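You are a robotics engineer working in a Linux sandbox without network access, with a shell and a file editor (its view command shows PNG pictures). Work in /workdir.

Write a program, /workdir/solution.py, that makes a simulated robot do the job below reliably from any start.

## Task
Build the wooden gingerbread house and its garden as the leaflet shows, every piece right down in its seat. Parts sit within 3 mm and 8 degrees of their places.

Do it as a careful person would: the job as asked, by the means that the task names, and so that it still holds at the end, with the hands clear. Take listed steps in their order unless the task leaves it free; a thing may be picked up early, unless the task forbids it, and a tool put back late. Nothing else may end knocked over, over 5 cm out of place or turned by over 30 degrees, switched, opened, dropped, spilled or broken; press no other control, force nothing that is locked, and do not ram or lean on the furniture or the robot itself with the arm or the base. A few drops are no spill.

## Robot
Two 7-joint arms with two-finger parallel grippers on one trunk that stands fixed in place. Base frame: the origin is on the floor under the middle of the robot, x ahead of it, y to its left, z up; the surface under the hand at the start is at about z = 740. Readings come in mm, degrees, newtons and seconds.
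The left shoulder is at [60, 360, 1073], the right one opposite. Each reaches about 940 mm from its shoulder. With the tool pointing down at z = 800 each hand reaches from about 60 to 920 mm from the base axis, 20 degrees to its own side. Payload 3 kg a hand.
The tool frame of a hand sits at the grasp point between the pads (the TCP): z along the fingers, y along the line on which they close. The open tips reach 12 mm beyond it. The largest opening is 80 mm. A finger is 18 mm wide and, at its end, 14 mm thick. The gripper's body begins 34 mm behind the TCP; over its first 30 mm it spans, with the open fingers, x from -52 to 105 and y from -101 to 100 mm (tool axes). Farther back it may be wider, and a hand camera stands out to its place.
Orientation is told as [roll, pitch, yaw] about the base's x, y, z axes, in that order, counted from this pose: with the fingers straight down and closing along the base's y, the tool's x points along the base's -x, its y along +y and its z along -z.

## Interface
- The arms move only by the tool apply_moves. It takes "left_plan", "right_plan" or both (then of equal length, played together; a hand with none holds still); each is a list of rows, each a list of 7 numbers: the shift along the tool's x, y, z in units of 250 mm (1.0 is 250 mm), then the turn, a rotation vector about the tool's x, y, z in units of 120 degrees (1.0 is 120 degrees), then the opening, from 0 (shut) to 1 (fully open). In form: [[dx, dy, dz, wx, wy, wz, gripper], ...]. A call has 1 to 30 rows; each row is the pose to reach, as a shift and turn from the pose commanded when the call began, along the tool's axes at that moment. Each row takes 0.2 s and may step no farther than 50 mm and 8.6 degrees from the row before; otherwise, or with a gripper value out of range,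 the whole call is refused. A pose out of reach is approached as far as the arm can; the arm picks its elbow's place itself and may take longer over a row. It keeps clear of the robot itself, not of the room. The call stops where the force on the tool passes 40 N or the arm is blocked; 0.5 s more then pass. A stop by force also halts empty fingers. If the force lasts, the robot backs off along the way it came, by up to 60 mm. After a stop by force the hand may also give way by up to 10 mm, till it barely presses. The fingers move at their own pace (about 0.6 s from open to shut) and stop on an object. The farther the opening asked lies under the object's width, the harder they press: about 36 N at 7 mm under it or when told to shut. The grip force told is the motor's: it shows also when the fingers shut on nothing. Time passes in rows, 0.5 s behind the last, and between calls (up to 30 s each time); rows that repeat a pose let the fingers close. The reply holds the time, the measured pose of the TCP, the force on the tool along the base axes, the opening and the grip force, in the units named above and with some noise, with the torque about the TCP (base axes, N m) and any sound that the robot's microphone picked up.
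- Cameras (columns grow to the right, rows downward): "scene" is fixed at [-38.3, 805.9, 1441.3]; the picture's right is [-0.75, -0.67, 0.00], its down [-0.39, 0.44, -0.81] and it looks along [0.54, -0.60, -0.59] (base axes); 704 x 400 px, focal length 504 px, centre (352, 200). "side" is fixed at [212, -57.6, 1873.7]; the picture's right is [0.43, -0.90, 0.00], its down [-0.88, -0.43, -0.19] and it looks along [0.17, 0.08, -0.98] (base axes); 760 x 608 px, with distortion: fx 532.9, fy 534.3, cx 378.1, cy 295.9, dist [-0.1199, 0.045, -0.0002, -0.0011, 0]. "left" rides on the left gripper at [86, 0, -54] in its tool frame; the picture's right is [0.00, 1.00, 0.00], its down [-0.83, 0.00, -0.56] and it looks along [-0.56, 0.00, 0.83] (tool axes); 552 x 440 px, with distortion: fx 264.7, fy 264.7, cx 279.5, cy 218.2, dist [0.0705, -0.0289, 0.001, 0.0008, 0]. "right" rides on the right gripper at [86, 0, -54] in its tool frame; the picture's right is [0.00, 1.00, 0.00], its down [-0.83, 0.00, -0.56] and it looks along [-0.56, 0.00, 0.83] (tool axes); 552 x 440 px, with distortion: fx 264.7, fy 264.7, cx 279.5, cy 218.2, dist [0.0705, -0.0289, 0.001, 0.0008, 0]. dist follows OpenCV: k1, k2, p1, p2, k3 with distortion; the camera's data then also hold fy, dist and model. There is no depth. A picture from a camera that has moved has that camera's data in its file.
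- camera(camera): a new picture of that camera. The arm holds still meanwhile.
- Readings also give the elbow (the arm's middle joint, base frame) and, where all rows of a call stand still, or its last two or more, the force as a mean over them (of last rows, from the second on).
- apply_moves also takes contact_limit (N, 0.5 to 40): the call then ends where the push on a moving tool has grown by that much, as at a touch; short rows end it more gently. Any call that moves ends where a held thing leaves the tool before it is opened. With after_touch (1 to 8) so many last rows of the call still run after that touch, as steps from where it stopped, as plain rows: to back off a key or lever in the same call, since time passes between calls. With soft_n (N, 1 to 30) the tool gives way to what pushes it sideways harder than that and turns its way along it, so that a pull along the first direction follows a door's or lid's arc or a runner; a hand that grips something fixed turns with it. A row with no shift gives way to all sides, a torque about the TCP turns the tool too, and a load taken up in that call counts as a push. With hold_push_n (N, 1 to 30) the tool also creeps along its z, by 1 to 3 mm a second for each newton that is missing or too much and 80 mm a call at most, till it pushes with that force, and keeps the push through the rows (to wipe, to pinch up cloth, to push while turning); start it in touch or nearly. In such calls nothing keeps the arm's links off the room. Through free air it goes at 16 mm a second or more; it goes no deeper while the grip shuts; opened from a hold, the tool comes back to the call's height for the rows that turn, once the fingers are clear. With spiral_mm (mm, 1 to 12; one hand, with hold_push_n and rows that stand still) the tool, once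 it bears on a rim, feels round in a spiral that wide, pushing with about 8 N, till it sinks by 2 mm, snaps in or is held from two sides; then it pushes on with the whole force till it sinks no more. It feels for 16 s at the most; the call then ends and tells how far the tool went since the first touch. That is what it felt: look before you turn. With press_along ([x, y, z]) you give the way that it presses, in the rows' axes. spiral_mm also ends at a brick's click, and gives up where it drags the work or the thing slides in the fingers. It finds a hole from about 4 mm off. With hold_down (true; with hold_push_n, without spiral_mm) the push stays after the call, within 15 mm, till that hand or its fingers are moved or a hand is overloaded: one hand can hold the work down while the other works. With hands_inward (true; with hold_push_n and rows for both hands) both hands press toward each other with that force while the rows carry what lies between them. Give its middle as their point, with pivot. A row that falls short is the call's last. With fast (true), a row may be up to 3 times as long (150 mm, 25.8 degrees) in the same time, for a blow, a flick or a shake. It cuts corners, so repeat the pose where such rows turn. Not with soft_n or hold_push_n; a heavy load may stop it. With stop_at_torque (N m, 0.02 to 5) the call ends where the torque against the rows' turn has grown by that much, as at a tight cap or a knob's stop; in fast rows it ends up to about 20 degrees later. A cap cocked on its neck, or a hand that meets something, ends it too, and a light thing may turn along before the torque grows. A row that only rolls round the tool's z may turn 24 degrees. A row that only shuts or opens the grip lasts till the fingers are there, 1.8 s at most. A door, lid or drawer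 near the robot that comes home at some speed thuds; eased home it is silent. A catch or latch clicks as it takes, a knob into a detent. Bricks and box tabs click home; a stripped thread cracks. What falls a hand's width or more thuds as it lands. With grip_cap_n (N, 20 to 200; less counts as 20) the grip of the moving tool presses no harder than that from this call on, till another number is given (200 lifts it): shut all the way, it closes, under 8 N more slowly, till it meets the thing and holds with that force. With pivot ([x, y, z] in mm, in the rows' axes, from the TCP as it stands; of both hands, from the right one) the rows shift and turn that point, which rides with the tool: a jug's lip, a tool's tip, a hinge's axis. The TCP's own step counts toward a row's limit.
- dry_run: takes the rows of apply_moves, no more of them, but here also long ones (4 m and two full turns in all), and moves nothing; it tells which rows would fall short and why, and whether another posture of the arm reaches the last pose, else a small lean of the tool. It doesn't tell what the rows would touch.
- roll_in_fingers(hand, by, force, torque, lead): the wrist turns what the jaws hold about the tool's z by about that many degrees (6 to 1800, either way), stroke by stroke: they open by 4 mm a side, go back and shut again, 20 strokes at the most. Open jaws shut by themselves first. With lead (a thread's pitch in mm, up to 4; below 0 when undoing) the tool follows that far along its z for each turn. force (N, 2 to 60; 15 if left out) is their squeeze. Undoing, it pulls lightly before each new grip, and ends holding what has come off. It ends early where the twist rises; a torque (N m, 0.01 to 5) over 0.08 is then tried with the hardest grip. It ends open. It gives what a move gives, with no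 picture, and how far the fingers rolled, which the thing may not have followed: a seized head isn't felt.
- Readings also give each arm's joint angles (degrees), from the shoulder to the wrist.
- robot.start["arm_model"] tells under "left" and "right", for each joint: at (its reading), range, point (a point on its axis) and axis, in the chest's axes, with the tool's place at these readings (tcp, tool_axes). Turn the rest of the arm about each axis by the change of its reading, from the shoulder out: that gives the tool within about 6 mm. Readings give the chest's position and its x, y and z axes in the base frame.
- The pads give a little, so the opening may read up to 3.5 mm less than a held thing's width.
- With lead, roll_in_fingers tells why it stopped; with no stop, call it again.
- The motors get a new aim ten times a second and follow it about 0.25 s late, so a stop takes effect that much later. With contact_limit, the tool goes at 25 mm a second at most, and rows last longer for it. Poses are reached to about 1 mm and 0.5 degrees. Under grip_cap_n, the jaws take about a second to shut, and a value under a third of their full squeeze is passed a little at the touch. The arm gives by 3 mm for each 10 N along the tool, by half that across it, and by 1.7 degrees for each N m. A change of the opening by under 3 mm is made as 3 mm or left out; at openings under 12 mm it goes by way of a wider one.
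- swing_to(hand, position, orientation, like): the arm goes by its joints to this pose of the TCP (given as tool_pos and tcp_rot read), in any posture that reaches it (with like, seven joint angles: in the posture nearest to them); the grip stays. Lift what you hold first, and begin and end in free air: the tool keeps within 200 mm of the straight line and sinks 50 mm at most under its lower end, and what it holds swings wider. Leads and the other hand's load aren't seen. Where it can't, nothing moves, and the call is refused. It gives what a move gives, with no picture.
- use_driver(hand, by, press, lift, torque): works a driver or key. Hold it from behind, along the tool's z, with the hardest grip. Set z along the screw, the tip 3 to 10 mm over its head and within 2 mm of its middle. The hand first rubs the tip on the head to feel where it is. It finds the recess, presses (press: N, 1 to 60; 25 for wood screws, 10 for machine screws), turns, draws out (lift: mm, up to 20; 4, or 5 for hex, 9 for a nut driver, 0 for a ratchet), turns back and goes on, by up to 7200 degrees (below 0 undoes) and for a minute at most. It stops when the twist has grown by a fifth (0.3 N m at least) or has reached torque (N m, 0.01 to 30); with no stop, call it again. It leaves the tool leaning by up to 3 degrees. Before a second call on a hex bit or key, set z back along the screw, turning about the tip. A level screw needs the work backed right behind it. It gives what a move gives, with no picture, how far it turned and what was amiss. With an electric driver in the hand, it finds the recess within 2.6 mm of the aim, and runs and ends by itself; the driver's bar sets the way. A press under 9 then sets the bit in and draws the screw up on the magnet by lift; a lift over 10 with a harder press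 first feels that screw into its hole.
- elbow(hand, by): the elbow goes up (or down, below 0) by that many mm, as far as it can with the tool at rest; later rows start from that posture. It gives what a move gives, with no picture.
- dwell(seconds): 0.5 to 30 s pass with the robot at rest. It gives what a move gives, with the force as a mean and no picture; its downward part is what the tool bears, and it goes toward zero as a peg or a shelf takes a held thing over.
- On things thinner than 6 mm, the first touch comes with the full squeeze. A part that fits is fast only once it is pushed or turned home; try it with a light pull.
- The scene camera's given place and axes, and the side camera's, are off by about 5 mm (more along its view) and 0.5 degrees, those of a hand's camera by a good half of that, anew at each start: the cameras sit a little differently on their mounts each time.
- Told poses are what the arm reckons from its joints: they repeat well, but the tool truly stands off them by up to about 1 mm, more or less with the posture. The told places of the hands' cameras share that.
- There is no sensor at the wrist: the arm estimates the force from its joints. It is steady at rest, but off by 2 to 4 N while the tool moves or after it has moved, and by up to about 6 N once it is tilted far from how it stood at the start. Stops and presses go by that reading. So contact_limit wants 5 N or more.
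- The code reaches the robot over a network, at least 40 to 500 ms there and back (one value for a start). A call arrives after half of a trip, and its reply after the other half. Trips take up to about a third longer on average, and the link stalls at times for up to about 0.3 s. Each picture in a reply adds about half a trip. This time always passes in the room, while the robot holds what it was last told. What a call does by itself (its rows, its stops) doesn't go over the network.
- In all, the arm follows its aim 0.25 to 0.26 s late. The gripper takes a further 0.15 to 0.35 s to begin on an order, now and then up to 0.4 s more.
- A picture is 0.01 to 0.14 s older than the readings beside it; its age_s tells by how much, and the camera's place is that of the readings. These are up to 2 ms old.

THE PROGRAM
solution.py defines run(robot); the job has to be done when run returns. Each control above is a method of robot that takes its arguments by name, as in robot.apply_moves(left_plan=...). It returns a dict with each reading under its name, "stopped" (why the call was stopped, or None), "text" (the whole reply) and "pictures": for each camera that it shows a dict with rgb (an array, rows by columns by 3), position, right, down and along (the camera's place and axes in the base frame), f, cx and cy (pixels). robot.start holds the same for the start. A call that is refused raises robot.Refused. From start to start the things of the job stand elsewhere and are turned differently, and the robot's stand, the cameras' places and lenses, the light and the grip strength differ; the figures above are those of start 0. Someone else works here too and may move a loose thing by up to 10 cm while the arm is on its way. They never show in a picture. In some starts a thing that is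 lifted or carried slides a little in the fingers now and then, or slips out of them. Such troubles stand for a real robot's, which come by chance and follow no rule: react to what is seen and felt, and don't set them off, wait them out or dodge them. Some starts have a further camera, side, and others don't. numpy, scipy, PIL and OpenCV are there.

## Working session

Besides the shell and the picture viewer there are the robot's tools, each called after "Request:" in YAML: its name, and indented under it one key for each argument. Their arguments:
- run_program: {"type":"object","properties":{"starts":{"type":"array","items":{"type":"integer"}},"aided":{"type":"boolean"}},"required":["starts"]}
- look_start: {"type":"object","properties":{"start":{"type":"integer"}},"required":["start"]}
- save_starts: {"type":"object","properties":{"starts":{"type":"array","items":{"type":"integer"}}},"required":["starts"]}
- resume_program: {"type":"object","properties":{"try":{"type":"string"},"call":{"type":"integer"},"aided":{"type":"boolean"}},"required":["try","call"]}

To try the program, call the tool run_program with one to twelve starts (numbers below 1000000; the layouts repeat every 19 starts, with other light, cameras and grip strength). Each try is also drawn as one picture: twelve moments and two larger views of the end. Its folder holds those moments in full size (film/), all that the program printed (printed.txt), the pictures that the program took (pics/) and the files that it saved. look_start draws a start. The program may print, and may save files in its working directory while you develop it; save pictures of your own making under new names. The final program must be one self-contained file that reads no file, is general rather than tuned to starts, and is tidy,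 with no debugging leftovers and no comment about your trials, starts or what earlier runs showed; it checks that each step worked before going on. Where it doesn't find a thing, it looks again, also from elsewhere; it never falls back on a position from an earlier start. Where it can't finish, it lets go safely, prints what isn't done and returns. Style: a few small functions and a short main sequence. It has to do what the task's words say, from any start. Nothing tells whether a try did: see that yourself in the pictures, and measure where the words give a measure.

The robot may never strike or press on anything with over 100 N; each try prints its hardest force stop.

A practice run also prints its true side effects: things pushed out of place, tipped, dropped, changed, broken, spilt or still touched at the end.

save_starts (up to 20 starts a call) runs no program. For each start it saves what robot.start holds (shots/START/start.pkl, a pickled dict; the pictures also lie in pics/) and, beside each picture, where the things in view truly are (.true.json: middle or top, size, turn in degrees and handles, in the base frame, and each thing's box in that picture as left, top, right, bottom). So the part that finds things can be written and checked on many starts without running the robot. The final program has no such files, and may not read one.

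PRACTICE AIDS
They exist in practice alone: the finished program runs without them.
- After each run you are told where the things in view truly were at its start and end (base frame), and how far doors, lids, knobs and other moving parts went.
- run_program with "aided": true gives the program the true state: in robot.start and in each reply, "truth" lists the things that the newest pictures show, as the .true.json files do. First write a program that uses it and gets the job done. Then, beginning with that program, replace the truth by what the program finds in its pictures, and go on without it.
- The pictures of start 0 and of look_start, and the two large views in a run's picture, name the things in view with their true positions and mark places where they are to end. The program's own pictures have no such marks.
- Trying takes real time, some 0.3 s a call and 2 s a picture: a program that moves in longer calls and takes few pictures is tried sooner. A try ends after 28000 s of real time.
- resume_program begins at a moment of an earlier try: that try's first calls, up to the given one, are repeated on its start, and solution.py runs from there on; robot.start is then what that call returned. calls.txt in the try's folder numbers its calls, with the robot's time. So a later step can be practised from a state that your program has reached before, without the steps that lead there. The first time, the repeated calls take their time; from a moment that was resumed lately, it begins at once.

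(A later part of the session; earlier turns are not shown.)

```bash
cd /workdir/dev; cat p6*.py; cat d_debug.py; cat build.sh br.sh; cat dbg.py
```

```text
# ---------------------------------------------------------------- keeping track of the table

SURVEY = [      # the left hand's views of the table: x, y, yaw and pitch
    (510, 60, 0, 22), (660, 130, -20, 25), (630, 420, 0, 30), (430, 280, 0, 30), (500, 520, 0, 22)]
AROUND = [      # its views of a point: distance, yaw and pitch
    (300, -80, 30), (260, -130, 25), (280, -40, 5), (280, 60, 30), (250, 30, 40), (250, 0, 10)]
DEPTHS = {**dict.fromkeys(SEATS, 12), 'wall': 70, 'gable': 70, 'beam': 8, 'roof': 9.5, 'chimney': 11}
STAND_INS = {'lollipop': 'chimney', 'chimney': 'lollipop'}      # parts with the same peg
MARGINS = (2.5, 0, -3)                  # kept round the palm's rough model: as a rule, and where nothing else will do
LEVEL = [3, 3, 0.5, 0.1, 0.1, 3]        # how far a thing that rests on a level top may be off: shifts and turns
SEATED = [0.6, 0.6, 0.3, 0.7, 0.7, 2]   # the same for a part in its place,
RAISED = [0.5, 0.5, 2.5, 1, 1, 2]       # for one that may not be right down,
LEANING = [1.5, 1.5, 1.5, 2, 2, 2]      # for one that leans on something,
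FREE = [4, 4, 4, 8, 8, 8]               # and for one that has only just been found


class Site:
    """The two hands and all that is known to be on the table."""

    def __init__(self, robot):
        self.hands = [Hand(robot, side) for side in ('left', 'right')]
        self.things, self.decks, self.bounds = [], {}, np.inf * np.array([(-1, -1), (1, 1)])
        self.seats, self.stores = [], []        # the places where parts belong, and those where they can wait
        self.lost, self.failures = [], []       # parts to be looked for, and poses of the tool that did not work
        self.margin, self.troubles = MARGINS[0], 0

    def around(self, *without):
        """The things, less these and what they carry."""
        return [t for t in self.things if t not in without and t.carrier not in without]

    def solids(self, *without):
        return [(t.shape, t.frame) for t in self.around(*without)]

    def missed(self):
        """The parts that are missed in their places, and may still be close to them."""
        return [(t.shape, t.frame) for t in self.lost if (t.place or t).depth]

    def places(self, kind):
        return [place for place in self.stores + self.seats if place.kind == kind]

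    def part_in(self, place):
        return next((t for t in self.things if t.place is place), None)

    def is_empty(self, place):
        return all(np.linalg.norm((t.frame - place.frame)[:3, 3]) > 5 for t in self.things if t.kind in SEATS)

    def other(self, hand):
        return self.hands[hand is self.hands[0]]

    def by_nearness(self, point):
        return sorted(self.hands, key=lambda hand: -hand.sign * point[1])

    def on_table(self, points, border):
        return ((points[..., :2] > self.bounds[0] + border) & (points[..., :2] < self.bounds[1] - border)).all(-1)

    def short_of_back(self, points, border):
        """Tells which points keep this far from the table's back edge, behind which a wall may stand."""
        return points[..., 0] < self.bounds[1, 0] - border

    def level_at(self, points):
        """The height of the table or the deck under each point."""
        levels = np.full(len(points), TABLE_Z)
        for deck in self.decks.values():
            levels[over(deck, points)] = TABLE_Z + DECK
        return levels

    # ------------------------------------------------------------ getting about

    def go(self, hand, end):
        room = Room(self.solids(hand) + self.missed() + self.other(hand).bodies)
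        load = hand.load and (hand.load.shape, hand.load.local)
        for _ in range(2):
            poses = route(hand, room, end, load)
            if not hand.reaches(sampled(poses, 24)):
                line = route(hand, room, end, load, straight=True)
                poses = line if hand.reaches(sampled(line, 24)) else poses
                note('  route', 'straight' if poses is line else 'short')  #D
            if hand.follow(poses):
                return
            if hand.stopped:
                break
        raise Trouble(f'the {hand.side} hand was stopped on its way')

    def park(self, hand):
        """Takes the hand out of the way and unwinds its arm; where the joints bar the way, from high above."""
        end = shift(400, 540 * hand.sign, 1080) @ DOWN
        if np.linalg.norm(hand.frame[:3, 3] - end[:3, 3]) < 20:
            return
        try:
            self.go(hand, end)
        except Trouble as trouble:
            if hand.stopped or isinstance(trouble, Slip):
                raise
            hand.slide((0, 0, 1150 - hand.frame[2, 3]), 20, 20)
        if hand.frame[2, 3] > 1060:
            hand.swing(end)

    @contextlib.contextmanager
    def trying(self, tool):
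        """Notes this pose of the tool as one to avoid if there is trouble on the way to it."""
        try:
            yield
        except Trouble as trouble:
            self.failures += [tool] * 2 * (tool is not None and not isinstance(trouble, Slip))
            raise

    def travel(self, hand, end, beyond=None):
        """Brings the hand to a pose, with the other one out of the way; checks that the arm can go on to beyond."""
        self.park(self.other(hand))
        with self.trying(beyond):
            self.go(hand, end)
            if beyond is not None and not self.can_go_on(hand, beyond):
                self.park(hand)
                raise Trouble(f'the {hand.side} arm has no room to go on')

    def can_go_on(self, hand, end):
        forearm = Room(self.solids(hand)).clearance(WRIST, hand.chain.wrist(end, hand.joints))
        return forearm >= 0 and hand.reaches(interpolated([hand.aim, end], 15))

    def look_from(self, hand, choices):
        """For each list of poses, takes a picture from the first that the hand can take up freely."""
        room, views = Room(self.solids() + self.missed()), []
        for tools in choices:
            for tool, joints, margin in zip(tools, *hand.chain.solve(np.array(tools))):
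                bodies = (PALM, tool), (fingers(OPEN), tool), (WRIST, hand.chain.wrist(tool, joints))
                if margin > 5 and self.short_of_back(apply(tool, PALM.corners), 40).all() \
                        and min(room.clearance(*body, 40) for body in bodies) >= 30:
                    hand.opening = OPEN
                    self.travel(hand, tool)
                    views.append(hand.look())
                    break
        return views

    def overview(self, hand, offset=(0, 0)):
        aside = shift(*offset)
        return self.look_from(hand, [[aside @ viewpoint((x, y * hand.sign, TABLE_Z), 400, yaw * hand.sign, pitch)]
                                     for x, y, yaw, pitch in SURVEY])

    def circle_views(self, hand, point, scale=1.0):
        return self.look_from(hand, [[viewpoint(point, scale * distance + more, yaw * hand.sign, pitch)
                                      for more in (0, 50, 100)] for distance, yaw, pitch in AROUND])

    # ------------------------------------------------------------ finding things

    def search(self, kind, shape, views, without=(), near=None, reach=140, tumbled=False, hints=()):
        """The likeliest pose in which the views show such a thing, or None."""
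        others, count = self.solids(*without), int(2500 / len(views) ** 0.5)
        evidence = [Evidence(view, others) for view in views]

        def possible(frames, level=None):
            middles = frames[:, :3, :3] @ shape.middle + frames[:, :3, 3]
            keep = self.on_table(middles, -10) & (kind in FIXTURES or level is None or self.level_at(middles) == level)
            keep &= near is None or np.linalg.norm((middles - near)[:, :2], axis=1) < reach
            keep &= kind in FIXTURES or self.short_of_back(middles, 45)
            return list(frames[keep & (kind != 'leaflet' or frames[:, 0, 1] > 0.8)])

        def judged(frame, spread):
            frame, share = fit(shape, frame, views, spread, others=others)
            likely = kind in FIXTURES or share > 0.45 and self.could_lie(kind, frame, without)
            score = likely * share * likeness(shape, frame[None], evidence, 200)[0]
            return frame, score * (0.93 if spread is FREE else 1), spread

        levels = [TABLE_Z] if kind in FIXTURES else [TABLE_Z, TABLE_Z + DECK]
        frames = [frame for level, rest, shown in itertools.product(levels, RESTS[kind], evidence)
                  for frame in possible(resting_guesses(shape, shift(z=level) @ rest, shown, count), level)]
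        frames = frames and climb(shape, np.array(frames), evidence, [2 + shape.radius / 12] * 2 + [0, 0, 0, 5])
        results = [judged(frame, LEVEL) for frame in frames[:5]] + [judged(frame, FREE) for frame in hints]
        if tumbled:
            frames = [frame for shown in evidence for frame in possible(tumbled_guesses(shape, shown, 8 * count))]
            frames = frames and climb(shape, np.array(frames), evidence, [3 + shape.radius / 15] * 3 + [9] * 3, 90, 14)
            results += [judged(frame, FREE) for frame in frames[:6]]
        if tumbled and (empty := [place.frame for place in self.places(kind) if self.is_empty(place)]):
            askew = climb(shape, jittered(empty, shape.middle, [5, 5, 5, 4, 4, 4], 1500), evidence, [1.5] * 6, 20, 8)
            results += [judged(frame, RAISED) for frame in empty] + [judged(frame, FREE) for frame in askew[:2]]
        if not results:
            return None
        frame, _, spread = best(results)
        results += [judged(frame @ shift(*shape.middle) @ turn(axis, 180) @ shift(*-shape.middle), spread)
                    for axis in (X, Y, Z) if kind != 'leaflet' and (spread is FREE or abs(frame[2, :3] @ axis) > 0.99)]
        frame, score, _ = best(results)
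        note('search', kind, [(apply(f, shape.middle).round(), round(f[2, 2], 2), round(c, 2)) for f, c, _ in sorted(results, key=lambda r: -r[1])[:4]], views=views, show=[(shape, frame)], others=others)  #D
        return frame if score > (0.25 if kind in FIXTURES else 0.35) else None

    def could_lie(self, kind, frame, without):
        """Tells whether a part at this pose touches something without being far inside it."""
        middle = apply(frame, SHAPES[kind].middle)
        known = any(t.kind == kind and np.linalg.norm(t.middle - middle) < 10 for t in self.around(*without))
        if known or not self.short_of_back(middle, 45):
            return False
        sunk = any(np.linalg.norm((place.frame - frame)[:3, 3]) < 16 for place in self.places(kind))
        return sunk or -7 < Room(self.solids(*without)).clearance(SHAPES[kind], frame) < 5

    def discover(self, kind, views, **options):
        """Adds a part that the views show and that is not known yet."""
        frame = self.search(kind, SHAPES[kind], views, **options)
        if frame is not None:
            self.things.append(Thing(kind, frame))
            self.lodge(self.things[-1])
        return frame is not None

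    def lodge(self, part):
        """Notes the place that a part is right down in, if there is one."""
        part.place = None
        for place in self.places(part.kind):
            if not self.part_in(place) and is_down(part.kind, unsunk(part.frame, place), seat_pose(self, place)):
                part.place = place
        part.put(unsunk(part.frame, part.place), part.place and part.place.carrier)

    def rounds(self, near):
        """Sets of views from round a point, and then from all over the table."""
        views = []
        for hand in self.by_nearness(near):
            views = views + self.circle_views(hand, near * (1, 1, 0) + (TABLE_Z + DECK) * Z)
            yield views
        for offset in ((0, 0), (90, 60), (-70, -60)):
            yield sum((self.overview(hand, offset) for hand in self.hands), [])

    def find(self, kind, near):
        """Looks for a part till it is found, and makes sure of it from close by."""
        for views in filter(None, self.rounds(near)):
            self.verify(views)
            frame = self.search(kind, SHAPES[kind], views, tumbled=True)
            if frame is not None:
                point = apply(frame, SHAPES[kind].middle)
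                close = self.circle_views(self.by_nearness(point)[0], point, 0.6 + SHAPES[kind].radius / 300)
                self.follow_decks(close)
                shown = close + views * (len(close) < 3)
                if close and self.discover(kind, shown, near=point, reach=60, tumbled=True, hints=[frame]):
                    return True
        return False

    def lose(self, part):
        part.put(part.frame, None)
        self.things.remove(part)
        self.lost.append(part)

    def take_stock(self):
        while self.lost and not any(hand.load for hand in self.hands):
            found = self.find(self.lost[0].kind, self.lost[0].middle)
            part = self.lost.pop(0)
            if not found:
                raise Trouble(f'a {part.kind} is not to be found')

    # ------------------------------------------------------------ the first look round

    def survey(self):
        """Finds the decks and the leaflet, gauges both cameras on the board, and finds the loose parts."""
        views = {hand: self.overview(hand) for hand in self.hands}
        for hand in self.hands:
            find_pads(hand, views[hand])
        self.bounds = table_bounds(sum(views.values(), []))
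        for kind in FIXTURES:
            self.add_fixture(kind, sum(views.values(), []))
        self.gauge_cameras(views)
        seen = sum(views.values(), [])
        self.follow_decks(seen)
        leaflet = next(t for t in self.things if t.kind == 'leaflet')
        self.refit(leaflet, seen, LEVEL, rested(leaflet.shape, leaflet.frame, TABLE_Z))
        for kind in ('roof', 'beam', 'chimney', 'gumdrop'):
            self.lost += [Thing(kind, self.decks['board'].frame) for _ in SEATS[kind] if not self.discover(kind, seen)]

    def add_fixture(self, kind, views):
        shape = Assembly([(SHAPES[name], seat) for name, seat in [(kind, pose()), *STOCK.get(kind, [])]])
        frame = self.search(kind, shape, views)
        if frame is None:
            frame = self.search(kind, shape, sum((self.overview(hand, (-60, 0)) for hand in self.hands), []))
        if frame is None:
            raise Trouble(f'the {kind} is not to be found')
        thing = Thing(kind, frame)
        self.things.append(thing)
        if kind not in STOCK:
            return
        self.decks[kind] = thing
        for name, seats in {'board': SEATS, 'tray': TRAY_SEATS, 'rack': RACK_SEATS}[kind].items():
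            for seat in seats:
                place = Thing(name, seat, thing, 13 if kind == 'rack' else DEPTHS[name])
                (self.seats if kind == 'board' else self.stores).append(place)
                if name in STAND_INS and (kind, name) != ('board', 'chimney'):
                    self.stores.append(Thing(STAND_INS[name], seat, thing, DEPTHS[STAND_INS[name]]))
                if any(seat is stocked for _, stocked in STOCK[kind]):
< truncated lines 281-363 >
... self.follow(part.carrier, views)
        share = self.refit_placed(part, views) if part.place else self.refit_loose(part, views)
        least = 0.55 if part.kind in PLATES and not part.place else 0.4
        if share < least + 0.1 and not part.place:
            frame = self.search(part.kind, part.shape, views, [part], part.middle, hints=[part.frame])
            if frame is not None and fit(part.shape, frame, views, LEVEL, others=self.solids(part))[1] > share + 0.1:
                part.local = nearest_twin(part.kind, frame, part.frame)
                share = self.refit_loose(part, views)
        if share < least:
            self.lose(part)
            raise Trouble(f'the {part.kind} is not where it was')

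    def verify(self, views, least=0.3):
        """Checks that the parts which these views show well are still where they were; notes the others as lost."""
        self.follow_decks(views)
        walled = all(self.part_in(seat) for seat in self.seats if seat.kind in PLATES)
        captive = [t for t in self.things if t.place in self.seats and t.kind in (*PLATES, *['post'] * walled)]
        for part in [t for t in self.things if t.kind in SEATS and t not in captive]:
            showing = [view for view in views if shows_well(view, part, self.solids(part))]
            if len(showing) > 1:
                share = self.refit(part, showing, RAISED) if part.place else self.refit_loose(part, showing)
                if share < least or part.place and not is_down(part.kind, part.frame, seat_pose(self, part.place)):
                    self.lose(part)


def shows_well(view, part, others):
    if np.linalg.norm(view.camera[:3, 3] - part.middle) >= 380:
        return False
    facing = facing_edges(part.shape, part.frame, view)
    return len(visible_edges(part.shape, part.frame, view, others)) > 0.4 * len(facing)


def over(deck, points):
    """Tells which points lie over a deck."""
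    return deck.shape.distances(apply(inverse(deck.frame), points) * (1, 1, 0) - 0.5 * Z)[:, 0] < 0


def rested(shape, frame, level):
    """The pose nearest to this one in which the shape rests on a top at that level."""
    rest = shape.resting(-frame[2, :3])
    rotation = frame[:3, :3] @ rest[:3, :3].T
    rest = turn(Z, np.degrees(np.arctan2(rotation[1, 0] - rotation[0, 1], rotation[0, 0] + rotation[1, 1]))) @ rest
    return shift(*(apply(frame, shape.middle) - apply(rest, shape.middle))[:2], level) @ rest


def unsunk(frame, place):
    """Raises a measured pose that lies a little deeper than the place allows, as it may in a view from above."""
    sunk = place.frame[2, 3] - frame[2, 3] if place else 0
    return shift(z=sunk * (0 < sunk < 8)) @ frame


def is_down(kind, frame, seat):
    """Tells whether a part is right down in a seat; pegs and grooves leave no room to be down and yet off to a side."""
    error = twist(inverse(nearest_twin(kind, seat, frame)) @ frame)
    aside = 1 if kind in ('beam', 'roof') else 0.5
    return np.linalg.norm(error[:3] * (aside, aside, 1)) < 2.4 and np.linalg.norm(error[3:]) < 7


def bearers_of(site, place):
    kind = {'beam': 'gable', 'roof': 'gable', 'chimney': 'beam'}.get(place.kind) if place in site.seats else None
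    return [part for part in site.things if part.kind == kind and part.place in site.seats]


def seat_pose(site, place):
    """Where a part has to go: the beam, the roof and the chimney follow the parts that bear them."""
    bearers = bearers_of(site, place)
    if not bearers:
        return place.frame
    top = (120 if bearers[0].kind == 'gable' else 20) * Z
    offsets = [apply(part.frame, top) - apply(part.place.frame, top) for part in bearers]
    middle = shift(*np.mean(offsets, axis=0)[:2])
    if len(bearers) == 1:
        return middle @ place.frame
    line = bearers[0].place.middle - bearers[1].place.middle
    yaw = np.degrees(np.cross(line, offsets[0] - offsets[1])[2] / (line @ line))
    centre = (bearers[0].place.middle + bearers[1].place.middle) / 2
    return middle @ shift(*centre) @ turn(Z, yaw) @ shift(*-centre) @ place.frame




# ---- debugging harness
import pickle, time, traceback, os
np.set_printoptions(precision=2, suppress=True, linewidth=200, legacy='1.25')
_LOG = []; _STATE = {'n': 0, 't': 0, 'pic': 0}
def note(*a, views=None, show=None, others=()):
    tag = ''
    if views is not None:
        _STATE['n'] += 1; tag = f" #{_STATE['n']}"
        try:
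            v = max(views, key=lambda v: len(visible_edges(*show[0], v, others))) if len(views) > 2 else views[-1]
            im = cv2.resize(v.image[:, :, ::-1].astype(np.uint8), None, fx=2, fy=2, interpolation=cv2.INTER_CUBIC)
            for shape, T in show:
                idx = visible_edges(shape, T, v, others)
                if len(idx):
                    px = v.project(apply(inverse(v.camera) @ T, shape.edges[idx])); _, _, _, off, st = match_edges(shape, T, v, idx, 1.5)
                    for p, o, s in zip(px, off, st):
                        cv2.circle(im, (int((p[0] + .5) * 16 - 4), int((p[1] + .5) * 16 - 4)), 7, (0, 255, 0) if abs(o) < 1 and s > .4 else (255, 0, 255), -1, cv2.LINE_AA, 3)
            cv2.imwrite(f"ov{_STATE['n']:04d}.jpg", im[::-1, ::-1], [1, 88])
        except Exception as e: tag += f' ({e})'
    with open('log.txt', 'a') as f: print(f"{_STATE['t']:.0f}s c{len(_LOG)} p{_STATE['pic']}", *[round(float(x), 2) if isinstance(x, (float, np.floating)) else x for x in a], tag, file=f)
RESUME = None; OFFSET = 0; DROP = {}; STOP_AT = None; _RND = np.random.default_rng()
def _all(site): return site.things + site.seats + site.stores + site.lost
def state_of(site):
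    everything = _all(site)
    everything += [t.place for t in site.things if t.place and t.place not in everything]
    ix = lambda t: None if t is None else t.side if isinstance(t, Hand) else everything.index(t)
    return dict(n=(len(site.things), len(site.seats), len(site.stores), len(site.lost)), bounds=site.bounds, failures=site.failures,
                things=[(t.kind, t.local, ix(t.carrier), t.depth, ix(t.place) if t not in site.lost else None) for t in everything],
                loads=[(ix(h.load), h.grip and vars(h.grip)) for h in site.hands],
                hands=[{k: getattr(h, k) for k in ('mount', 'tint', 'offset', 'bias', 'opening', 'reading', 'width', 'joints')} for h in site.hands])
def dump_state(site):
    _STATE['site'] = site
    if STOP_AT and site.seats and empty_seats(site)[0].kind == STOP_AT: raise SystemError('practice ends here')
    pickle.dump(state_of(site), open(f'state{len(_LOG):04d}.pkl', 'wb'))
def restore(site, st):
    ts = [Thing(k, l, None, d) for k, l, c, d, p in st['things']]
    for t, (k, l, c, d, p) in zip(ts, st['things']):
        t.carrier = None if c is None else site.hands[c == 'right'] if isinstance(c, str) else ts[c]; t.place = None if p is None else ts[p]
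    a, b, c, d = (*st['n'], 0)[:4]; site.things, site.seats, site.stores = ts[:a], ts[a:a + b], ts[a + b:a + b + c]; site.bounds = st['bounds']
    site.lost = ts[a + b + c:a + b + c + d]; site.failures = st.get('failures', [])
    site.decks = {t.kind: t for t in site.things if t.kind in STOCK}
    for h, d in zip(site.hands, st['hands']): vars(h).update(d); h.commanded = h.reading
    for h, (l, g) in zip(site.hands, st.get('loads', [])): h.load = None if l is None else ts[l]; h.grip = g and Grip(**g); h.hold = h.load and h.load.local; h.doubt = 0.3
    return site
def load_state(site):
    if RESUME:
        import base64; sts = [pickle.loads(base64.b64decode(r)) for r in RESUME.split()]
        return restore(site, min(sts, key=lambda st: sum(np.abs(d['reading'] - h.reading).sum() for h, d in zip(site.hands, st['hands']))))
class _Spy:
    def __init__(s, robot): s.r = robot; s.start = robot.start; s.Refused = robot.Refused
    def drop(s, name, k):
        for h in _STATE['site'].hands if 'site' in _STATE and name == 'apply_moves' and len(k) == 1 else ():
            rows = k.get(h.side + '_plan')
            if not h.load: _STATE[h.side] = False
            if rows and h.load and len(rows) >= 8 and not _STATE.get(h.side):
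                _STATE[h.side] = True
                if DROP.get(h.load.kind, 0) > 0 and _RND.random() < 0.7:
                    DROP[h.load.kind] -= 1; n = int(_RND.integers(1, len(rows) - 2))
                    rows = [row[:6] + [min(1, (h.width + 6) / 80) if i >= n - 2 else row[6]] for i, row in enumerate(rows[:n + 2])]
                    s.r.apply_moves(**{h.side + '_plan': rows}); r = s.r.apply_moves(**{h.side + '_plan': [[0.] * 7] * 3})
                    note('PRACTICE DROP', h.load.kind, n, r[h.side + '_tool_pos'])
                    return {**r, 'stopped': 'the held thing left the tool'}
    def __getattr__(s, name):
        def call(**k):
            r = s.drop(name, k) or getattr(s.r, name)(**k); _STATE['t'] = r.get('t', _STATE['t'])
            q = dict(r)
            if name == 'camera':
                _STATE['pic'] += 1
                q['pictures'] = {c: {**p, 'rgb': cv2.imencode('.png', p['rgb'])[1]} for c, p in r['pictures'].items()}
            _LOG.append((name, k, q))
            with open('replies.pkl', 'ab') as f: pickle.dump(_LOG[-1], f)
            _LOG[-1] = None
            if r.get('stopped') and 'as was asked' not in r['stopped'] or 'out of reach' in r['text'] or 'fall short' in r['text']:
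                note('  stop', name, (r.get('stopped') or [l for l in r['text'].split('\n') if 'reach' in l or 'short' in l][0])[:130], *[r.get(x[:-5] + '_ft_force') for x in k if x.endswith('_plan')])
            if 'spiral_mm' in k: note('  spiral', r['text'][:400].replace('\n', ' | '))
            snd = [l for l in r['text'].split('\n') if 'sound' in l.lower() or 'heard' in l.lower()]
            snd += [l for l in r['text'].split('\n') if 'leant' in l]
            if snd: note('  sound', snd)
            return r
        return call
_run = run
def run(robot):
    t = time.time(); pickle.dump(robot.start, open('start.pkl', 'wb'))
    try: _run(_Spy(robot))
    except Exception: note(traceback.format_exc()); print(traceback.format_exc()[-600:])
    import resource; note('END cpu', time.process_time(), 'wall', time.time() - t, 'rss', resource.getrusage(resource.RUSAGE_SELF).ru_maxrss // 1024)
#!/bin/bash
# ./build.sh -> debug build; ./build.sh final -> tidy build
cd /workdir/dev
if [ "$1" = final ]; then
  cat p[1-9]_*.py | grep -v '#D$' | python -c "import sys; print(sys.stdin.read().rstrip())" > ../solution.py
else cat p[1-9]_*.py d_debug.py > ../solution.py; fi
if [ "$1" = resume ]; then echo "RESUME = '$(base64 -w0 ../runs/$2/state$(printf %04d $3).pkl)'" >> ../solution.py; fi
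python -c "import ast;ast.parse(open('../solution.py').read())"; wc -l ../solution.py
#!/bin/bash
python brief.py "$@" | sed -E 's/( d)+/ d/g' | cut -c1-${W:-240} | grep -v -E "goal: g[0-9.]+ P ok0.(7|8|9)[0-9]*$"
import pickle,json,sys,time,os
def note(*a,**k):
    if VERBOSE: print(*a)
VERBOSE=False; OFFSET=0
def dump_state(s): pass
for f in ('p1_geo','p2_models','p3_vision','p4_arm','p5_plan','p6_site','p7_task'):
    if os.path.exists(f'/workdir/dev/{f}.py'): exec(compile(open(f'/workdir/dev/{f}.py').read(),f'/workdir/dev/{f}.py','exec'))
from mont import mont
np.set_printoptions(precision=2,suppress=True,linewidth=170)
def load(run,n): return pickle.load(open(f'/workdir/runs/{run}/{n}.pkl','rb'))
def truth(i): return json.load(open(f'/workdir/shots/{i%19}/pics/000_scene.true.json'))['things']
def overlay(view,items,sc=3,crop=True,others=(),fingers=True,pad=25):
    im=cv2.resize(view.image[:,:,::-1].astype(np.uint8),None,fx=sc,fy=sc,interpolation=cv2.INTER_CUBIC); allp=[]
    for shape,T in items:
        idx=visible_edges(shape,T,view,others)
        if not len(idx): continue
        px=view.project(apply(inverse(view.camera)@T,shape.edges[idx])); allp.append(px)
        _,_,_,off,st=match_edges(shape,T,view,idx,1.5)
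        for p,o,s in zip(px,off,st):
            cv2.circle(im,(int((p[0]+.5)*sc*8-4),int((p[1]+.5)*sc*8-4)),9 if sc>1.5 else 4,(0,255,0) if abs(o)<1 and s>.4 else (255,0,255),-1,cv2.LINE_AA,3)
    if crop and allp:
        a=np.concatenate(allp); lo=(np.maximum(a.min(0)-pad,0)*sc).astype(int); hi=((a.max(0)+pad)*sc).astype(int); im=im[lo[1]:hi[1],lo[0]:hi[0]]
    return np.ascontiguousarray(im[::-1,::-1])
def fitin(im,w,h):
    s=min(w/im.shape[1],h/im.shape[0],1); return cv2.resize(im,None,fx=s,fy=s,interpolation=cv2.INTER_AREA)
def reading(o,side): return pose(o[side+'_tool_pos'],Rotation.from_euler('xyz',o[side+'_tcp_rot'],degrees=True).as_matrix()@np.diag([-1,1,-1.]))
def tpose(t,z): return shift(t['centre'][0],t['centre'][1],z)@turn(Z,t['yaw'])
def true_decks(i):
    t=truth(i); B=tpose(t[0],758)
    c=np.mean([x['centre'] for x in t[1:5]],0); d=np.subtract(t[4]['centre'],t[1]['centre']); Tr=shift(c[0],c[1],758)@turn(Z,np.degrees(np.arctan2(d[1],d[0])))@shift(y=-35)
    c=np.mean([x['centre'] for x in t[5:9]],0); d=np.subtract(t[8]['centre'],t[5]['centre']); Rk=shift(c[0],c[1],758)@turn(Z,np.degrees(np.arctan2(d[1],d[0]))-90)
    return B,Tr,Rk

class H:
    def __init__(s,mount=MOUNT,width=80): s.mount=mount; s.width=width; s.tint=np.array([-.165,.205]); s.offset=pose()
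def survey_views(i):
    hs={'left':H(),'right':H()}; vs={'left':[],'right':[]}
    for s,p,o in load(f'005_start{i}','survey'): vs[s].append(View(p,hs[s]))
    return hs,vs
def replies(run):
    out=[]
    with open(f'/workdir/runs/{run}/replies.pkl','rb') as f:
        while True:
            try: out.append(pickle.load(f))
            except EOFError: return out
def show_calls(run,a,b):
    for n,(name,k,r) in enumerate(replies(run),1):
        if a<=n<=b:
            s=[x[:-5] for x in k if x.endswith('_plan')] or [k.get('camera',k.get('hand','left'))]; s=s[0]
            rows=k.get(s+'_plan',[])
            print(n,name,s,len(rows),{x:y for x,y in k.items() if not x.endswith('_plan')},'t',r.get('t'),r.get(s+'_tool_pos'),r.get(s+'_tcp_rot'),'F',r.get(s+'_ft_force'),'w',r.get(s+'_width'),r.get(s+'_grip_force'),(r.get('stopped') or '')[:70])

_d=open('/workdir/dev/d_debug.py').read(); exec(_d[_d.index('def _all'):_d.index('def load_state')])
class Dry:
    def __init__(s,run): s.start=pickle.load(open(f'/workdir/runs/{run}/start.pkl','rb'))
    def dry_run(s,**k): return {'text':''}
    Refused=KeyError
def site_at(run,call=None):
    import glob
    f=sorted(glob.glob(f'/workdir/runs/{run}/state*.pkl')); f=f[0] if call is None else [x for x in f if int(x[-8:-4])<=call][-1]
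    site=restore(Site(Dry(run)),pickle.load(open(f,'rb'))); site.park=lambda h:0; return site
def views_in(run,site,calls,R=None):
    R=R or replies(run); out=[]
    for c in calls:
        name,k,r=R[c-1]; side=k['camera']; h=site.hands[side=='right']
        last=[x[2] for x in R[:c] if x[0] in('apply_moves','swing_to')][-1]; h.load=None; h.read(last)
        p=dict(r['pictures'][side]); p['rgb']=cv2.imdecode(p['rgb'],1); out.append(View(p,h))
    return out
```

```bash
cd /workdir/dev; cat p2*.py; cat p4*.py
```

```text
# ---------------------------------------------------------------- the kit

TABLE_Z = 740.0
DECK = 18.0                     # thickness of the base board, the tray and the rack
SLOPE = 35.0                    # of the roof
WHITE, WOOD, BROWN, ICED, RED, PINK, GREEN, BLACK = range(8)
CHROMAS = np.array([            # of these colours: log r/g and log b/g against the table's top, and their spread
    (0.2, -0.21, 0.1), (0.36, -0.46, 0.1), (0.6, -0.62, 0.16), (0.44, -0.32, 0.17),
    (1.1, -0.27, 0.32), (0.7, 0.0, 0.3), (-0.55, -0.55, 0.32)])
HALF_TURNS = [turn(Z, a) for a in (0, 180)]
QUARTER_TURNS = [turn(Z, a) for a in (0, 90, 180, 270)]
FACES = [turn(Z, a) @ shift(y=-3) @ turn(X, 90) for a in (0, 180)]


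def mirrored(corners):
    return [corners, corners * (-1, 1, 1)]


def post_shape():
    column = np.r_[box((3.4, 10), (3.4, 10), (0, 68.5)), box((4.9, 10), (4.9, 10), (0, 70))]
    return Shape([(WHITE, box(5, 5, (0, 70))), (WHITE, peg(6, 6, 12))]
                 + [(WHITE, apply(quarter, column)) for quarter in QUARTER_TURNS])


def wall_shape():
    plate = slab([(-37.5, 0), (37.5, 0), (39.5, 2), (39.5, 86), (-39.5, 86), (-39.5, 2)])
    dots = [circle(x, z, 2.4, 8) for x in np.arange(-4, 5) * 7.0 for z in (7.5, 77)]
    window = rectangle(0, 45, 19.8, 17.4)
    return Shape([(BROWN, plate)], [(face, mark, 1) for face in FACES for mark in [*dots, window]])


def gable_shape():
    bodies = [slab([(-47.5, 0), (47.5, 0), (49.5, 2), (49.5, 72), (-49.5, 72), (-49.5, 2)]), box(7.4, 3, (72, 119.3))]
    bodies += mirrored(slab([(7.4, 72), (86.6, 72), (7.4, 127.5)]))
    bodies += mirrored(slab([(77.6, 72), (90, 72), (90, 81.2), (83.1, 86), (77.6, 78.3)]))
    dots = [circle(side * (14.1 + 7.05 * k), 117.5 - 4.93 * k, 2.4, 8) for k in range(9) for side in (-1, 1)]
    dots += [circle(0, 84.5, 12.2), circle(-30, 30, 4, 12), circle(30, 30, 4, 12)]
    return Shape([(BROWN, body) for body in bodies], [(face, mark, 1) for face in FACES for mark in dots])


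def beam_shape():
    keel = np.r_[box(7, 41.5, (-3, 0)), box(7, 39.5, (-6, 0))]
    return Shape([(WHITE, box(7, 60, (0, 20))), (WHITE, keel)], [(shift(z=20), rectangle(0, 0, 3.85, 3.85), -1)])


def roof_shape():
    keel = np.r_[box(30, 41.5, (-3, 0)), box(30, 39.5, (-6, 0))]
    rings = [(shift(z=6), circle(x, y, radius, 16), sign) for x in np.arange(-31.5, 32, 21) for y in range(-50, 51, 20)
             for radius, sign in ((9.5, 1), (8.1, -1))]
    return Shape([(ICED, box(42, 60, (0, 6))), (ICED, keel), (RED, dome(9, 6, 26))], rings, 2.5)


def chimney_shape():
    ball = lathe([(1.7 * np.cos(angle), 1.7 * np.sin(angle)) for angle in np.radians(range(-90, 91, 30))], 12)
    cap = np.concatenate([ball + corner for corner in box(10.3, 10.3, (29.7, 33.3))])
    return Shape([(RED, box(10, 10, (0.5, 28.5))), (WHITE, cap), (WHITE, peg(3.5, 3.5, 11.5) + 0.5 * Z)], step=1.5)


def lollipop_shape():
    disc = apply(shift(z=62) @ turn(X, 90), lathe([(17, -5), (17, 5)]))
    return Shape([(PINK, disc), (WHITE, box(3.5, 3.5, (0, 46))), (WHITE, peg(3.5, 3.5, 12))], step=1.5)


def gumdrop_shape():
    body = lathe([(9, 0.45), (9, 11.8), (8.2, 14.6), (7, 17), (4.7, 18.9), (2.2, 20.2)])
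    return Shape([(GREEN, body), (WOOD, lathe([(2.6, -12), (4.05, -11.55), (4.05, 0.45)]))], step=1.5)


def fence_shape():
    pickets = [slab([(x - 5.5, 16), (x + 5.5, 16), (x + 5.5, 28), (x, 34), (x - 5.5, 28)])
               for x in (-22.5, -7.5, 7.5, 22.5)]
    return Shape([(RED, body) for body in [box(28, 3, (0, 16)), peg(20, 3, 12)] + pickets], step=1.5)


def deck_shape(colour, outline, holes):
    plate = np.array([(*point, z) for point in outline for z in (-DECK, 0)])
    return Shape([(colour, plate)], [(pose(), hole, -1) for hole in holes], 3.0)


HOLES = {'post': rectangle(0, 0, 6.35, 6.35), 'lollipop': rectangle(0, 0, 3.85, 3.85),
         'chimney': rectangle(0, 0, 3.85, 3.85), 'gumdrop': circle(0, 0, 4.35, 12),
         'fence': rectangle(0, 0, 20.35, 3.35), 'wall': rectangle(0, 0, 39.85, 3.35),
         'gable': rectangle(0, 0, 49.85, 3.35)}
ROOF_SEAT = shift(7.4, 0, 127.5) @ turn(Y, SLOPE) @ shift(x=43.2)
SEATS = {      # on the base board, in the leaflet's order; the garden lies toward -y
    'post': [shift(x, y) for y in (80, -10) for x in (-55, 55)],
    'wall': [shift(x, 35) @ turn(Z, 90) for x in (-55, 55)],
    'gable': [shift(0, y) for y in (80, -10)],
    'beam': [shift(0, 35, 119.3)],
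    'roof': [shift(0, 35) @ half @ ROOF_SEAT for half in HALF_TURNS],
    'chimney': [shift(0, 35, 139.3)],
    'lollipop': [shift(x, -45) for x in (-106, 106)],
    'gumdrop': [shift(x, y) for y in (-47, -83) for x in (-27, 27)],
    'fence': [shift(x, -87) for x in (-88, 88)]}
ORDER = list(SEATS)
TRAY_SEATS = {'post': [shift(x, 35) for x in (-90, -30, 30, 90)], 'lollipop': [shift(x, 105) for x in (-50, 50)],
              'fence': [shift(x, -35) for x in (-75, 75)], 'chimney': [shift(0, -35)],
              'gumdrop': [shift(x, -105) for x in (-90, -30, 30, 90)]}
RACK_SEATS = {'wall': [shift(0, y, -13) for y in (-75, -25)], 'gable': [shift(0, y, -13) for y in (25, 75)]}


def holes(seats, kinds):
    return [HOLES[kind] + seat[:2, 3] for kind in kinds for seat in seats[kind]]


def board_shape():
    outline = np.concatenate([circle(x, y, 12) for x, y in rectangle(0, 0, 118, 93)])
    return deck_shape(WHITE, outline, holes(SEATS, ('post', 'lollipop', 'gumdrop', 'fence')))


def leaflet_shape():
    sheet, foot = apply(turn(X, 60), box(210, (0, 297), (-1, 0))), box(210, (4, 190), (0, 2))
    return Shape([(WHITE, sheet), (WHITE, foot)], step=6.0)


SHAPES = {'post': post_shape(), 'wall': wall_shape(), 'gable': gable_shape(), 'beam': beam_shape(),
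          'roof': roof_shape(), 'chimney': chimney_shape(), 'lollipop': lollipop_shape(), 'gumdrop': gumdrop_shape(),
          'fence': fence_shape(), 'board': board_shape(), 'leaflet': leaflet_shape(),
          'tray': deck_shape(WOOD, rectangle(0, 0, 120, 135), holes(TRAY_SEATS, TRAY_SEATS)),
          'rack': deck_shape(WOOD, rectangle(0, 0, 62.5, 100), holes(RACK_SEATS, RACK_SEATS))}
STOCK = {      # what each deck holds before the work begins
    'board': [], 'tray': [(kind, seat) for kind in ('post', 'lollipop', 'fence') for seat in TRAY_SEATS[kind]],
    'rack': [(kind, seat) for kind in RACK_SEATS for seat in RACK_SEATS[kind]]}
FIXTURES, PLATES = ('tray', 'rack', 'board', 'leaflet'), ('wall', 'gable')
SYMMETRIES = {**dict.fromkeys(SEATS, HALF_TURNS), 'post': QUARTER_TURNS, 'chimney': QUARTER_TURNS,
              'gumdrop': [turn(Z, a) for a in range(0, 360, 10)]}
DOWN_SIDES = {**dict.fromkeys(('wall', 'gable', 'lollipop', 'fence'), [Y]),
              **dict.fromkeys(('post', 'beam', 'chimney'), [-Z, X, Z]),
              'gumdrop': [-Z, X], 'roof': [-Z, Z + 0.5 * X, Z + 0.35 * Y]}
RESTS = {**{kind: np.array([SHAPES[kind].resting(side) for side in sides]) for kind, sides in DOWN_SIDES.items()},
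         **dict.fromkeys(STOCK, shift(z=DECK)[None]), 'leaflet': pose()[None]}


# ---------------------------------------------------------------- the hand

OPEN = 80.0
DOWN = turn(Y, 180)             # the tool frame with the fingers straight down
MOUNT = shift(86, 0, -54) @ turn(Y, -34.2) @ turn(Z, 90)        # the hand's camera in the tool frame, as told
FINGER = Shape([(BLACK, box(9.3, (0, 14), (-7, 12))),
                (BLACK, np.r_[box(9.5, (8, 14), (-7, 0)), box(11, (12, 26), (-36, -22))])])
PALM = Shape([(BLACK, body) for body in (
    np.r_[box(22, 75, (-40, -34)), box(15, 93, (-40, -34)), box(16, 101, (-70, -42)), box(32, 104, (-112, -70)),
          box((-52, -28), 15, (-84, -43))],
    box(35, 92, (-152, -100)), slab([(73, -60), (92, -46), (110, -70), (90, -86)], 15),
    slab([(28, -86), (80, -68), (84, -78), (30, -99)], 7), lathe([(46, -100), (46, -295)]))], step=4.0)
WRIST = Solids([lathe([(42, -50), (55, -35), (55, 45)])[::2],      # z runs along the wrist's hinge, x toward the elbow
                np.r_[lathe([(55, 40), (55, 105), (42, 132)])[::2], apply(turn(Y, 90), lathe([(57, 250)]))[::2]]])
PALM_FACE = Solids([box(22, 101, (-40, -34))])
PADS = Shape([(BLACK, apply(half, box(8.8, (39.8, 49), (-4.8, 9.9)))) for half in HALF_TURNS], step=1.0)   # when open


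def finger_frames(width):
    return [half @ shift(y=width / 2) for half in HALF_TURNS]


def hand_bodies(width):
    return [(PALM, pose())] + [(FINGER, frame) for frame in finger_frames(width)]


# ---------------------------------------------------------------- the arms

class Chain:
    """The joints of an arm, for telling beforehand what it can reach."""

    def __init__(self, model, chest):
        self.at, self.limits = np.array(model['at']), np.array(model['range'])
        self.points, self.axes = apply(chest, np.array(model['point'])), unit(np.array(model['axis']) @ chest[:3, :3].T)
        self.tool = chest @ pose(model['tcp'], Rotation.from_matrix(np.transpose(model['tool_axes'])).as_matrix())
        back, inward = -self.axes[0, 2] * self.axes[4], self.axes[0, 2] * self.axes[5]
        self.forearm = pose(self.points[5], Rotation.align_vectors([back, inward], [X, Z])[0].as_matrix())
        self.limits[3, 0] = 30          # beyond this the elbow turns over

    def forward(self, joints):
        """The tool's poses at many sets of joint angles, and their Jacobians."""
        frames, lines = np.tile(pose(), (len(joints), 1, 1)), []
        for point, axis, angles in zip(self.points, self.axes, (joints - self.at).T):
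            lines.append((frames[:, :3, :3] @ point + frames[:, :3, 3], frames[:, :3, :3] @ axis))
            step = np.tile(pose(), (len(joints), 1, 1))
            step[:, :3, :3] = Rotation.from_rotvec(angles[:, None] * axis, degrees=True).as_matrix()
            step[:, :3, 3] = point - step[:, :3, :3] @ point
            frames = frames @ step
        frames = frames @ self.tool
        return frames, np.stack([np.c_[np.radians(np.cross(axis, frames[:, :3, 3] - point)), 4 * axis]
                                 for point, axis in lines], axis=2)

    def wrist(self, tool, joints):
        """The pose of the forearm's end with the tool at this pose."""
        for k in (6, 5):
            tool = tool @ inverse(self.tool) @ shift(*self.points[k]) @ turn(self.axes[k], self.at[k] - joints[k]) \
                @ shift(*-self.points[k]) @ self.tool
        return tool @ inverse(self.tool) @ self.forearm

    def solve(self, targets):
        """Joint angles for many poses, and how many degrees each set keeps from the limits (below 0: out of reach)."""
        joints, margins = self._descend(targets, 0)
        tight = np.flatnonzero(margins < 10)
        if len(tight):
            others, room = self._descend(targets[tight], 55)
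            better = room > margins[tight] + 3
            joints[tight[better]], margins[tight[better]] = others[better], room[better]
        return joints, margins

    def alike(self, joints, near):
        """The shoulder has two sets of angles for each posture; gives the usable one that is nearer to those."""
        other = joints * (1, -1, 1, 1, 1, 1, 1) - np.copysign(180, joints) * (1, 0, 1, 0, 0, 0, 0)
        usable = (np.abs(other) < self.limits[:, 1] - 12)[:3].all()
        return other if usable and np.linalg.norm(other - near) < np.linalg.norm(joints - near) else joints

    def _descend(self, targets, swing):
        """Solves with the elbow up and swung out by about that angle."""
        bearing = np.degrees(np.arctan2(*(targets[:, :2, 3] - self.points[0, :2]).T[::-1]))
        yaw = np.degrees(np.arctan2(-targets[:, 0, 1], targets[:, 1, 1]))
        easy = np.tile([0.7 * swing, 25 + 0.3 * swing, -swing, 100, 0.4 * swing, 55, 0], (len(targets), 1))
        easy[:, 0] += self.axes[0, 2] * bearing
        easy[:, 6] = (-self.axes[0, 2] * (yaw - bearing) + 225) % 360 - 225
        joints = easy.copy()
        for pull in np.r_[np.full(18, 0.2), np.zeros(8)]:
            frames, jacobians = self.forward(joints)
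            turns = Rotation.from_matrix(targets[:, :3, :3] @ frames[:, :3, :3].transpose(0, 2, 1))
            errors = np.c_[targets[:, :3, 3] - frames[:, :3, 3], 4 * turns.as_rotvec(degrees=True)]
            roomy = np.clip(joints, self.limits[:, 0] + 25, self.limits[:, 1] - 25)
            drift = pull * ((easy - joints) * [0, 0, 0.6, 0, 0.2, 0, 0] + 3 * (roomy - joints))
            rest = errors - dot(jacobians, drift[:, None])
            gains = np.linalg.solve(jacobians @ jacobians.transpose(0, 2, 1) + 0.2 * np.eye(6), rest[..., None])
            joints = np.clip(joints + np.clip(drift + (gains * jacobians).sum(1), -12, 12), *self.limits.T)
        margins = np.minimum(joints - self.limits[:, 0], self.limits[:, 1] - joints).min(1)
        return joints, np.where(np.linalg.norm(errors, axis=1) < 1, margins, -1)


def interpolated(poses, step):
    """Poses along these, at most step mm and 7.5 degrees apart, without the first."""
    result = []
    for start, end in zip(poses, poses[1:]):
        six = twist(inverse(start) @ end)
        count = int(max(np.linalg.norm(six[:3]) / step, np.linalg.norm(six[3:]) / 7.5)) + 1
        result += [start @ untwist(six * (k + 1) / count) for k in range(count)]
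    return result


class Hand:
    """One arm with its gripper and its camera."""

    def __init__(self, robot, side):
        self.robot, self.side, self.sign = robot, side, 1 if side == 'left' else -1
        chest = pose(robot.start['chest position'], np.transpose(robot.start['chest axes']))
        self.chain = Chain(robot.start['arm_model'][side], chest)
        self.mount, self.tint, self.offset, self.bias = MOUNT, np.zeros(2), pose(), pose()
        self.opening, self.load, self.grip = OPEN, None, None
        self.hold, self.doubt = None, 0     # the load's pose in the hand, and how far that may be off
        self.pressed = False                # whether the load has been pressed against something
        self.read(robot.start)

    def read(self, reply, step=None):
        """Takes in the readings after a call that was to make this step; tells whether it ran to its end.

        Rows count from the commanded pose, about which the readings scatter; so a running mean tracks that pose.
        """
        rotation = Rotation.from_euler('xyz', reply[self.side + '_tcp_rot'], degrees=True).as_matrix()
        self.reading = pose(reply[self.side + '_tool_pos'], rotation) @ DOWN
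        self.width, self.joints = reply[self.side + '_width'], np.array(reply[self.side + '_joint angles'])
        miss = twist(inverse(self.reading) @ self.commanded @ step) if step is not None else np.full(6, 9)
        self.stopped = reply['stopped'] or 'the arm leant on something' * ('leant on' in reply['text'])
        ended = not self.stopped and np.abs(miss).max() < 4
        doubt = self.gain + 0.08 + (np.linalg.norm(twist(step) * (1, 1, 1, 4, 4, 4)) / 150) ** 2 if ended else 1e6
        self.gain, self.commanded = doubt / (doubt + 1), self.reading @ untwist(miss / (doubt + 1))
        if self.load and (self.width < 2 or 'left the tool' in self.stopped):
            raise Slip(f'the {self.load.kind} slipped out of the fingers')
        return ended

    @property
    def frame(self):
        return self.offset @ self.reading @ self.bias

    @property
    def aim(self):
        return self.offset @ self.commanded @ self.bias

    @property
    def bodies(self):
        return [(shape, self.frame @ frame) for shape, frame in hand_bodies(self.width)]

    def look(self):
        view = View(self.robot.camera(camera=self.side)['pictures'][self.side], self)
        self.bias = inverse(self.offset @ self.reading) @ view.tool
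        return view

    def plan(self, poses):
        rows = [np.zeros(6)]
        for target in poses:
            row = twist(inverse(self.aim) @ target)
            either_way = row[3:], row[3:] - 360 * unit(row[3:])
            row[3:] = min(either_way, key=lambda turns: np.linalg.norm(turns - rows[-1][3:]))
            rows.append(row)
        units = np.repeat([250, 120], 3)
        return {self.side + '_plan': [[*map(float, row / units), self.opening / OPEN] for row in rows[1:]]}

    def reaches(self, poses):
        try:
            return 'fall short' not in self.robot.dry_run(**self.plan(poses))['text']
        except self.robot.Refused:
            return False

    def send(self, poses, **options):
        try:
            return self.robot.apply_moves(**self.plan(poses), **options)
        except self.robot.Refused as refusal:
            raise Trouble(f'a move was refused ({refusal})') from refusal

    def move(self, *poses, step=40, **options):
        """Goes through the poses; tells whether nothing stopped it."""
        poses = interpolated([self.aim, *poses], step)
        return all(self.read(self.send(rows, **options), inverse(self.aim) @ rows[-1])
                   for rows in [poses[k:k + 22] for k in range(0, len(poses), 22)])

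    def follow(self, route):
        """Goes along a route; the fingers open no wider till the hand has risen to the first of its poses."""
        wanted, self.opening = self.opening, min(self.opening, self.width)
        risen = wanted < self.width + 3 or self.move(route[0])
        self.opening = wanted
        return risen and self.move(*route)

    def slide(self, vector, step, limit):
        """Shifts the hand, till the force on it grows by the limit; tells whether it went all the way."""
        return self.move(shift(*vector) @ self.aim, step=step, contact_limit=limit)

    def press(self, direction, **options):
        """Presses steadily in this direction for a second, or for as long as a spiral search takes."""
        along = (direction @ self.frame[:3, :3]).tolist()
        self.read(self.send([self.aim] * 5, hold_push_n=10, press_along=along, **options))

    def set_opening(self, opening):
        self.opening = min(opening, OPEN)
        self.move(self.aim, self.aim)

    def swing(self, end):
        """Goes by the joints to this pose and into the arm's easy posture, unless it is nearly there."""
        easy, told = self.chain.solve(end[None])[0][0], inverse(self.offset) @ end @ inverse(self.bias)
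        if np.abs(self.joints - easy).max() > 25:
            angles = Rotation.from_matrix((told @ DOWN)[:3, :3]).as_euler('xyz', degrees=True)
            with contextlib.suppress(self.robot.Refused):
                self.read(self.robot.swing_to(hand=self.side, position=told[:3, 3].tolist(),
                                              orientation=angles.tolist(), like=easy.tolist()))
```

```bash
cd /workdir/dev; sed -n 272,368p p6_site.py; ls ../shots | head -30; ls ../shots/1; cat t75.py | head -40
```

```text
            return
        self.decks[kind] = thing
        for name, seats in {'board': SEATS, 'tray': TRAY_SEATS, 'rack': RACK_SEATS}[kind].items():
            for seat in seats:
                place = Thing(name, seat, thing, 13 if kind == 'rack' else DEPTHS[name])
                (self.seats if kind == 'board' else self.stores).append(place)
                if name in STAND_INS and (kind, name) != ('board', 'chimney'):
                    self.stores.append(Thing(STAND_INS[name], seat, thing, DEPTHS[STAND_INS[name]]))
                if any(seat is stocked for _, stocked in STOCK[kind]):
                    self.things.append(Thing(name, seat, thing))
                    self.things[-1].place = place

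    def gauge_cameras(self, views):
        """Finds where each camera sits on its hand, and shifts each arm's frame so that both agree on the board."""
        board, found = self.decks['board'], {}
        for hand in self.hands[::-1]:
            views[hand] += self.circle_views(hand, board.middle)
            found[hand] = calibrate(hand, views[hand], board.shape, board.local)
            board.local = rested(board.shape, found[hand], TABLE_Z)
        for hand in self.hands:
            hand.offset = shift(*(board.frame - found[hand])[:3, 3])
            for view in views[hand]:
                view.tool = hand.offset @ view.tool
            note('mount', hand.side, twist(hand.mount @ inverse(MOUNT)), hand.offset[:3, 3], hand.tint)  #D

    # ------------------------------------------------------------ measuring known things

    def follow(self, deck, views, *without):
        """Measures a deck anew, together with the parts in it."""
        stock = [(t.shape, t.local) for t in self.around(*without) if t.carrier is deck]
        whole = Assembly([(deck.shape, pose()), *stock])
        others, guess = self.solids(deck), rested(deck.shape, deck.frame, TABLE_Z)
        frame, share = fit(whole, guess, views, LEVEL, others=others)
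        note('follow', deck.kind, twist(inverse(deck.frame) @ frame), share, views=views, show=[(whole, frame)], others=others)  #D
        if share < 0.6:
            guesses = [guess @ shift(*aside) for aside in circle(0, 0, 6, 6)]
            guesses += [self.search(deck.kind, whole, views, [deck], deck.middle)] if share < 0.45 else []
            refits = [fit(whole, start, views, LEVEL, others=others) for start in guesses if start is not None]
            if best(refits)[1] > share + 0.12:
                frame, share = best(refits)
                note('REFOLLOW', deck.kind, twist(inverse(deck.frame) @ frame), share, views=views, show=[(whole, frame)], others=others)  #D
        if share < 0.3:
            raise Trouble(f'the {deck.kind} is not where it was')
        deck.local = frame

    def follow_decks(self, views):
        for deck in self.decks.values():
            if sum(view.shows(deck.middle[None], fingers=False)[0] for view in views) > 1:
                with contextlib.suppress(Trouble):
                    self.follow(deck, views)

    def focus(self, place, views):
        """Measures a deck more finely near this place, by the holes round it."""
        deck = place.carrier
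        others = [(t.shape, t.frame) for t in self.things if t is not deck]
        deck.local, _ = fit(deck.shape.marks_near(place.local[:3, 3], 45), deck.frame, views,
                            [1.5, 1.5, 1, 0.05, 0.05, 0.2], place.frame, others, (3, 3, 2, 1.5, 1.5))

    def refit(self, part, views, spread, guess=None):
        """Measures a part anew; gives the share of its edges that were found."""
        others = self.solids(part) + (part.carrier.bodies if part.carrier in self.hands else [])
        frame, share = fit(part.shape, part.frame if guess is None else guess, views, spread, others=others)
        note('refit', part.kind, twist(inverse(part.frame) @ frame), share, views=views, show=[(part.shape, frame)], others=others)  #D
        if share > 0.3:
            part.put(unsunk(frame, part.place), part.carrier)
        return share

    def refit_placed(self, part, views):
        """Measures a part that is down in a place, where it may lean as far as its play allows."""
        known, seat = part.frame, nearest_twin(part.kind, seat_pose(self, part.place), part.frame)
        share = self.refit(part, views, SEATED, seat)
        if share < 0.65:
            leans = np.r_[circle(0, 0, 1.7, 4), circle(0, 0, 3.4, 8)]
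            leaning = [known] + [seat @ turn((*lean, 0), 1) for lean in leans]
            guess, better = best(fit(part.shape, guess, views, SEATED, others=self.solids(part)) for guess in leaning)
            if better > share + 0.1:
                return self.refit(part, views, SEATED, guess)
        return share

    def refit_loose(self, part, views):
        part.local = shift(z=max(TABLE_Z - apply(part.frame, part.shape.corners)[:, 2].min(), 0)) @ part.frame
        rest = rested(part.shape, part.frame, self.level_at(part.middle[None])[0])
        resting = np.abs(apply(rest, part.shape.corners) - apply(part.frame, part.shape.corners)).max() < 2.5
        return self.refit(part, views, LEVEL, rest) if resting else self.refit(part, views, LEANING)

    def locate(self, part, views):
        """Measures a part before it is gripped; notes it as lost if it is gone."""
        if part.carrier in self.hands:
            self.refit(part, views, LEANING)
            return
        if part.place:
            self.follow(part.carrier, views)
        share = self.refit_placed(part, views) if part.place else self.refit_loose(part, views)
        least = 0.55 if part.kind in PLATES and not part.place else 0.4
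        if share < least + 0.1 and not part.place:
            frame = self.search(part.kind, part.shape, views, [part], part.middle, hints=[part.frame])
            if frame is not None and fit(part.shape, frame, views, LEVEL, others=self.solids(part))[1] > share + 0.1:
0
1
10
11
12
13
14
15
16
17
18
2
3
4
5
6
7
8
9
pics
start.pkl
from dbg import *
def stream(run):
    with open(f'/workdir/runs/{run}/replies.pkl','rb') as f:
        while True:
            try: yield pickle.load(f)
            except EOFError: return
run=sys.argv[1]; prev={}
for n,(name,k,r) in enumerate(stream(run),1):
    if name=='apply_moves':
        s='left' if 'left_plan' in k else 'right'
        if 'passed its limit' in (r.get('stopped') or ''):
            p=prev.get(s); print(n,s,len(k[s+'_plan']),r['stopped'][11:18],'from',p and p[0],p and p[1],'at',r[s+'_tool_pos'],r[s+'_tcp_rot'],'w',r[s+'_width'],'elbow',r[s+'_elbow'],[l for l in r['text'].split('\n') if 'stop' in l or 'leant' in l][0][60:260] if n<1700 else '')
        prev[s]=r[s+'_tool_pos'],r[s+'_tcp_rot']
```

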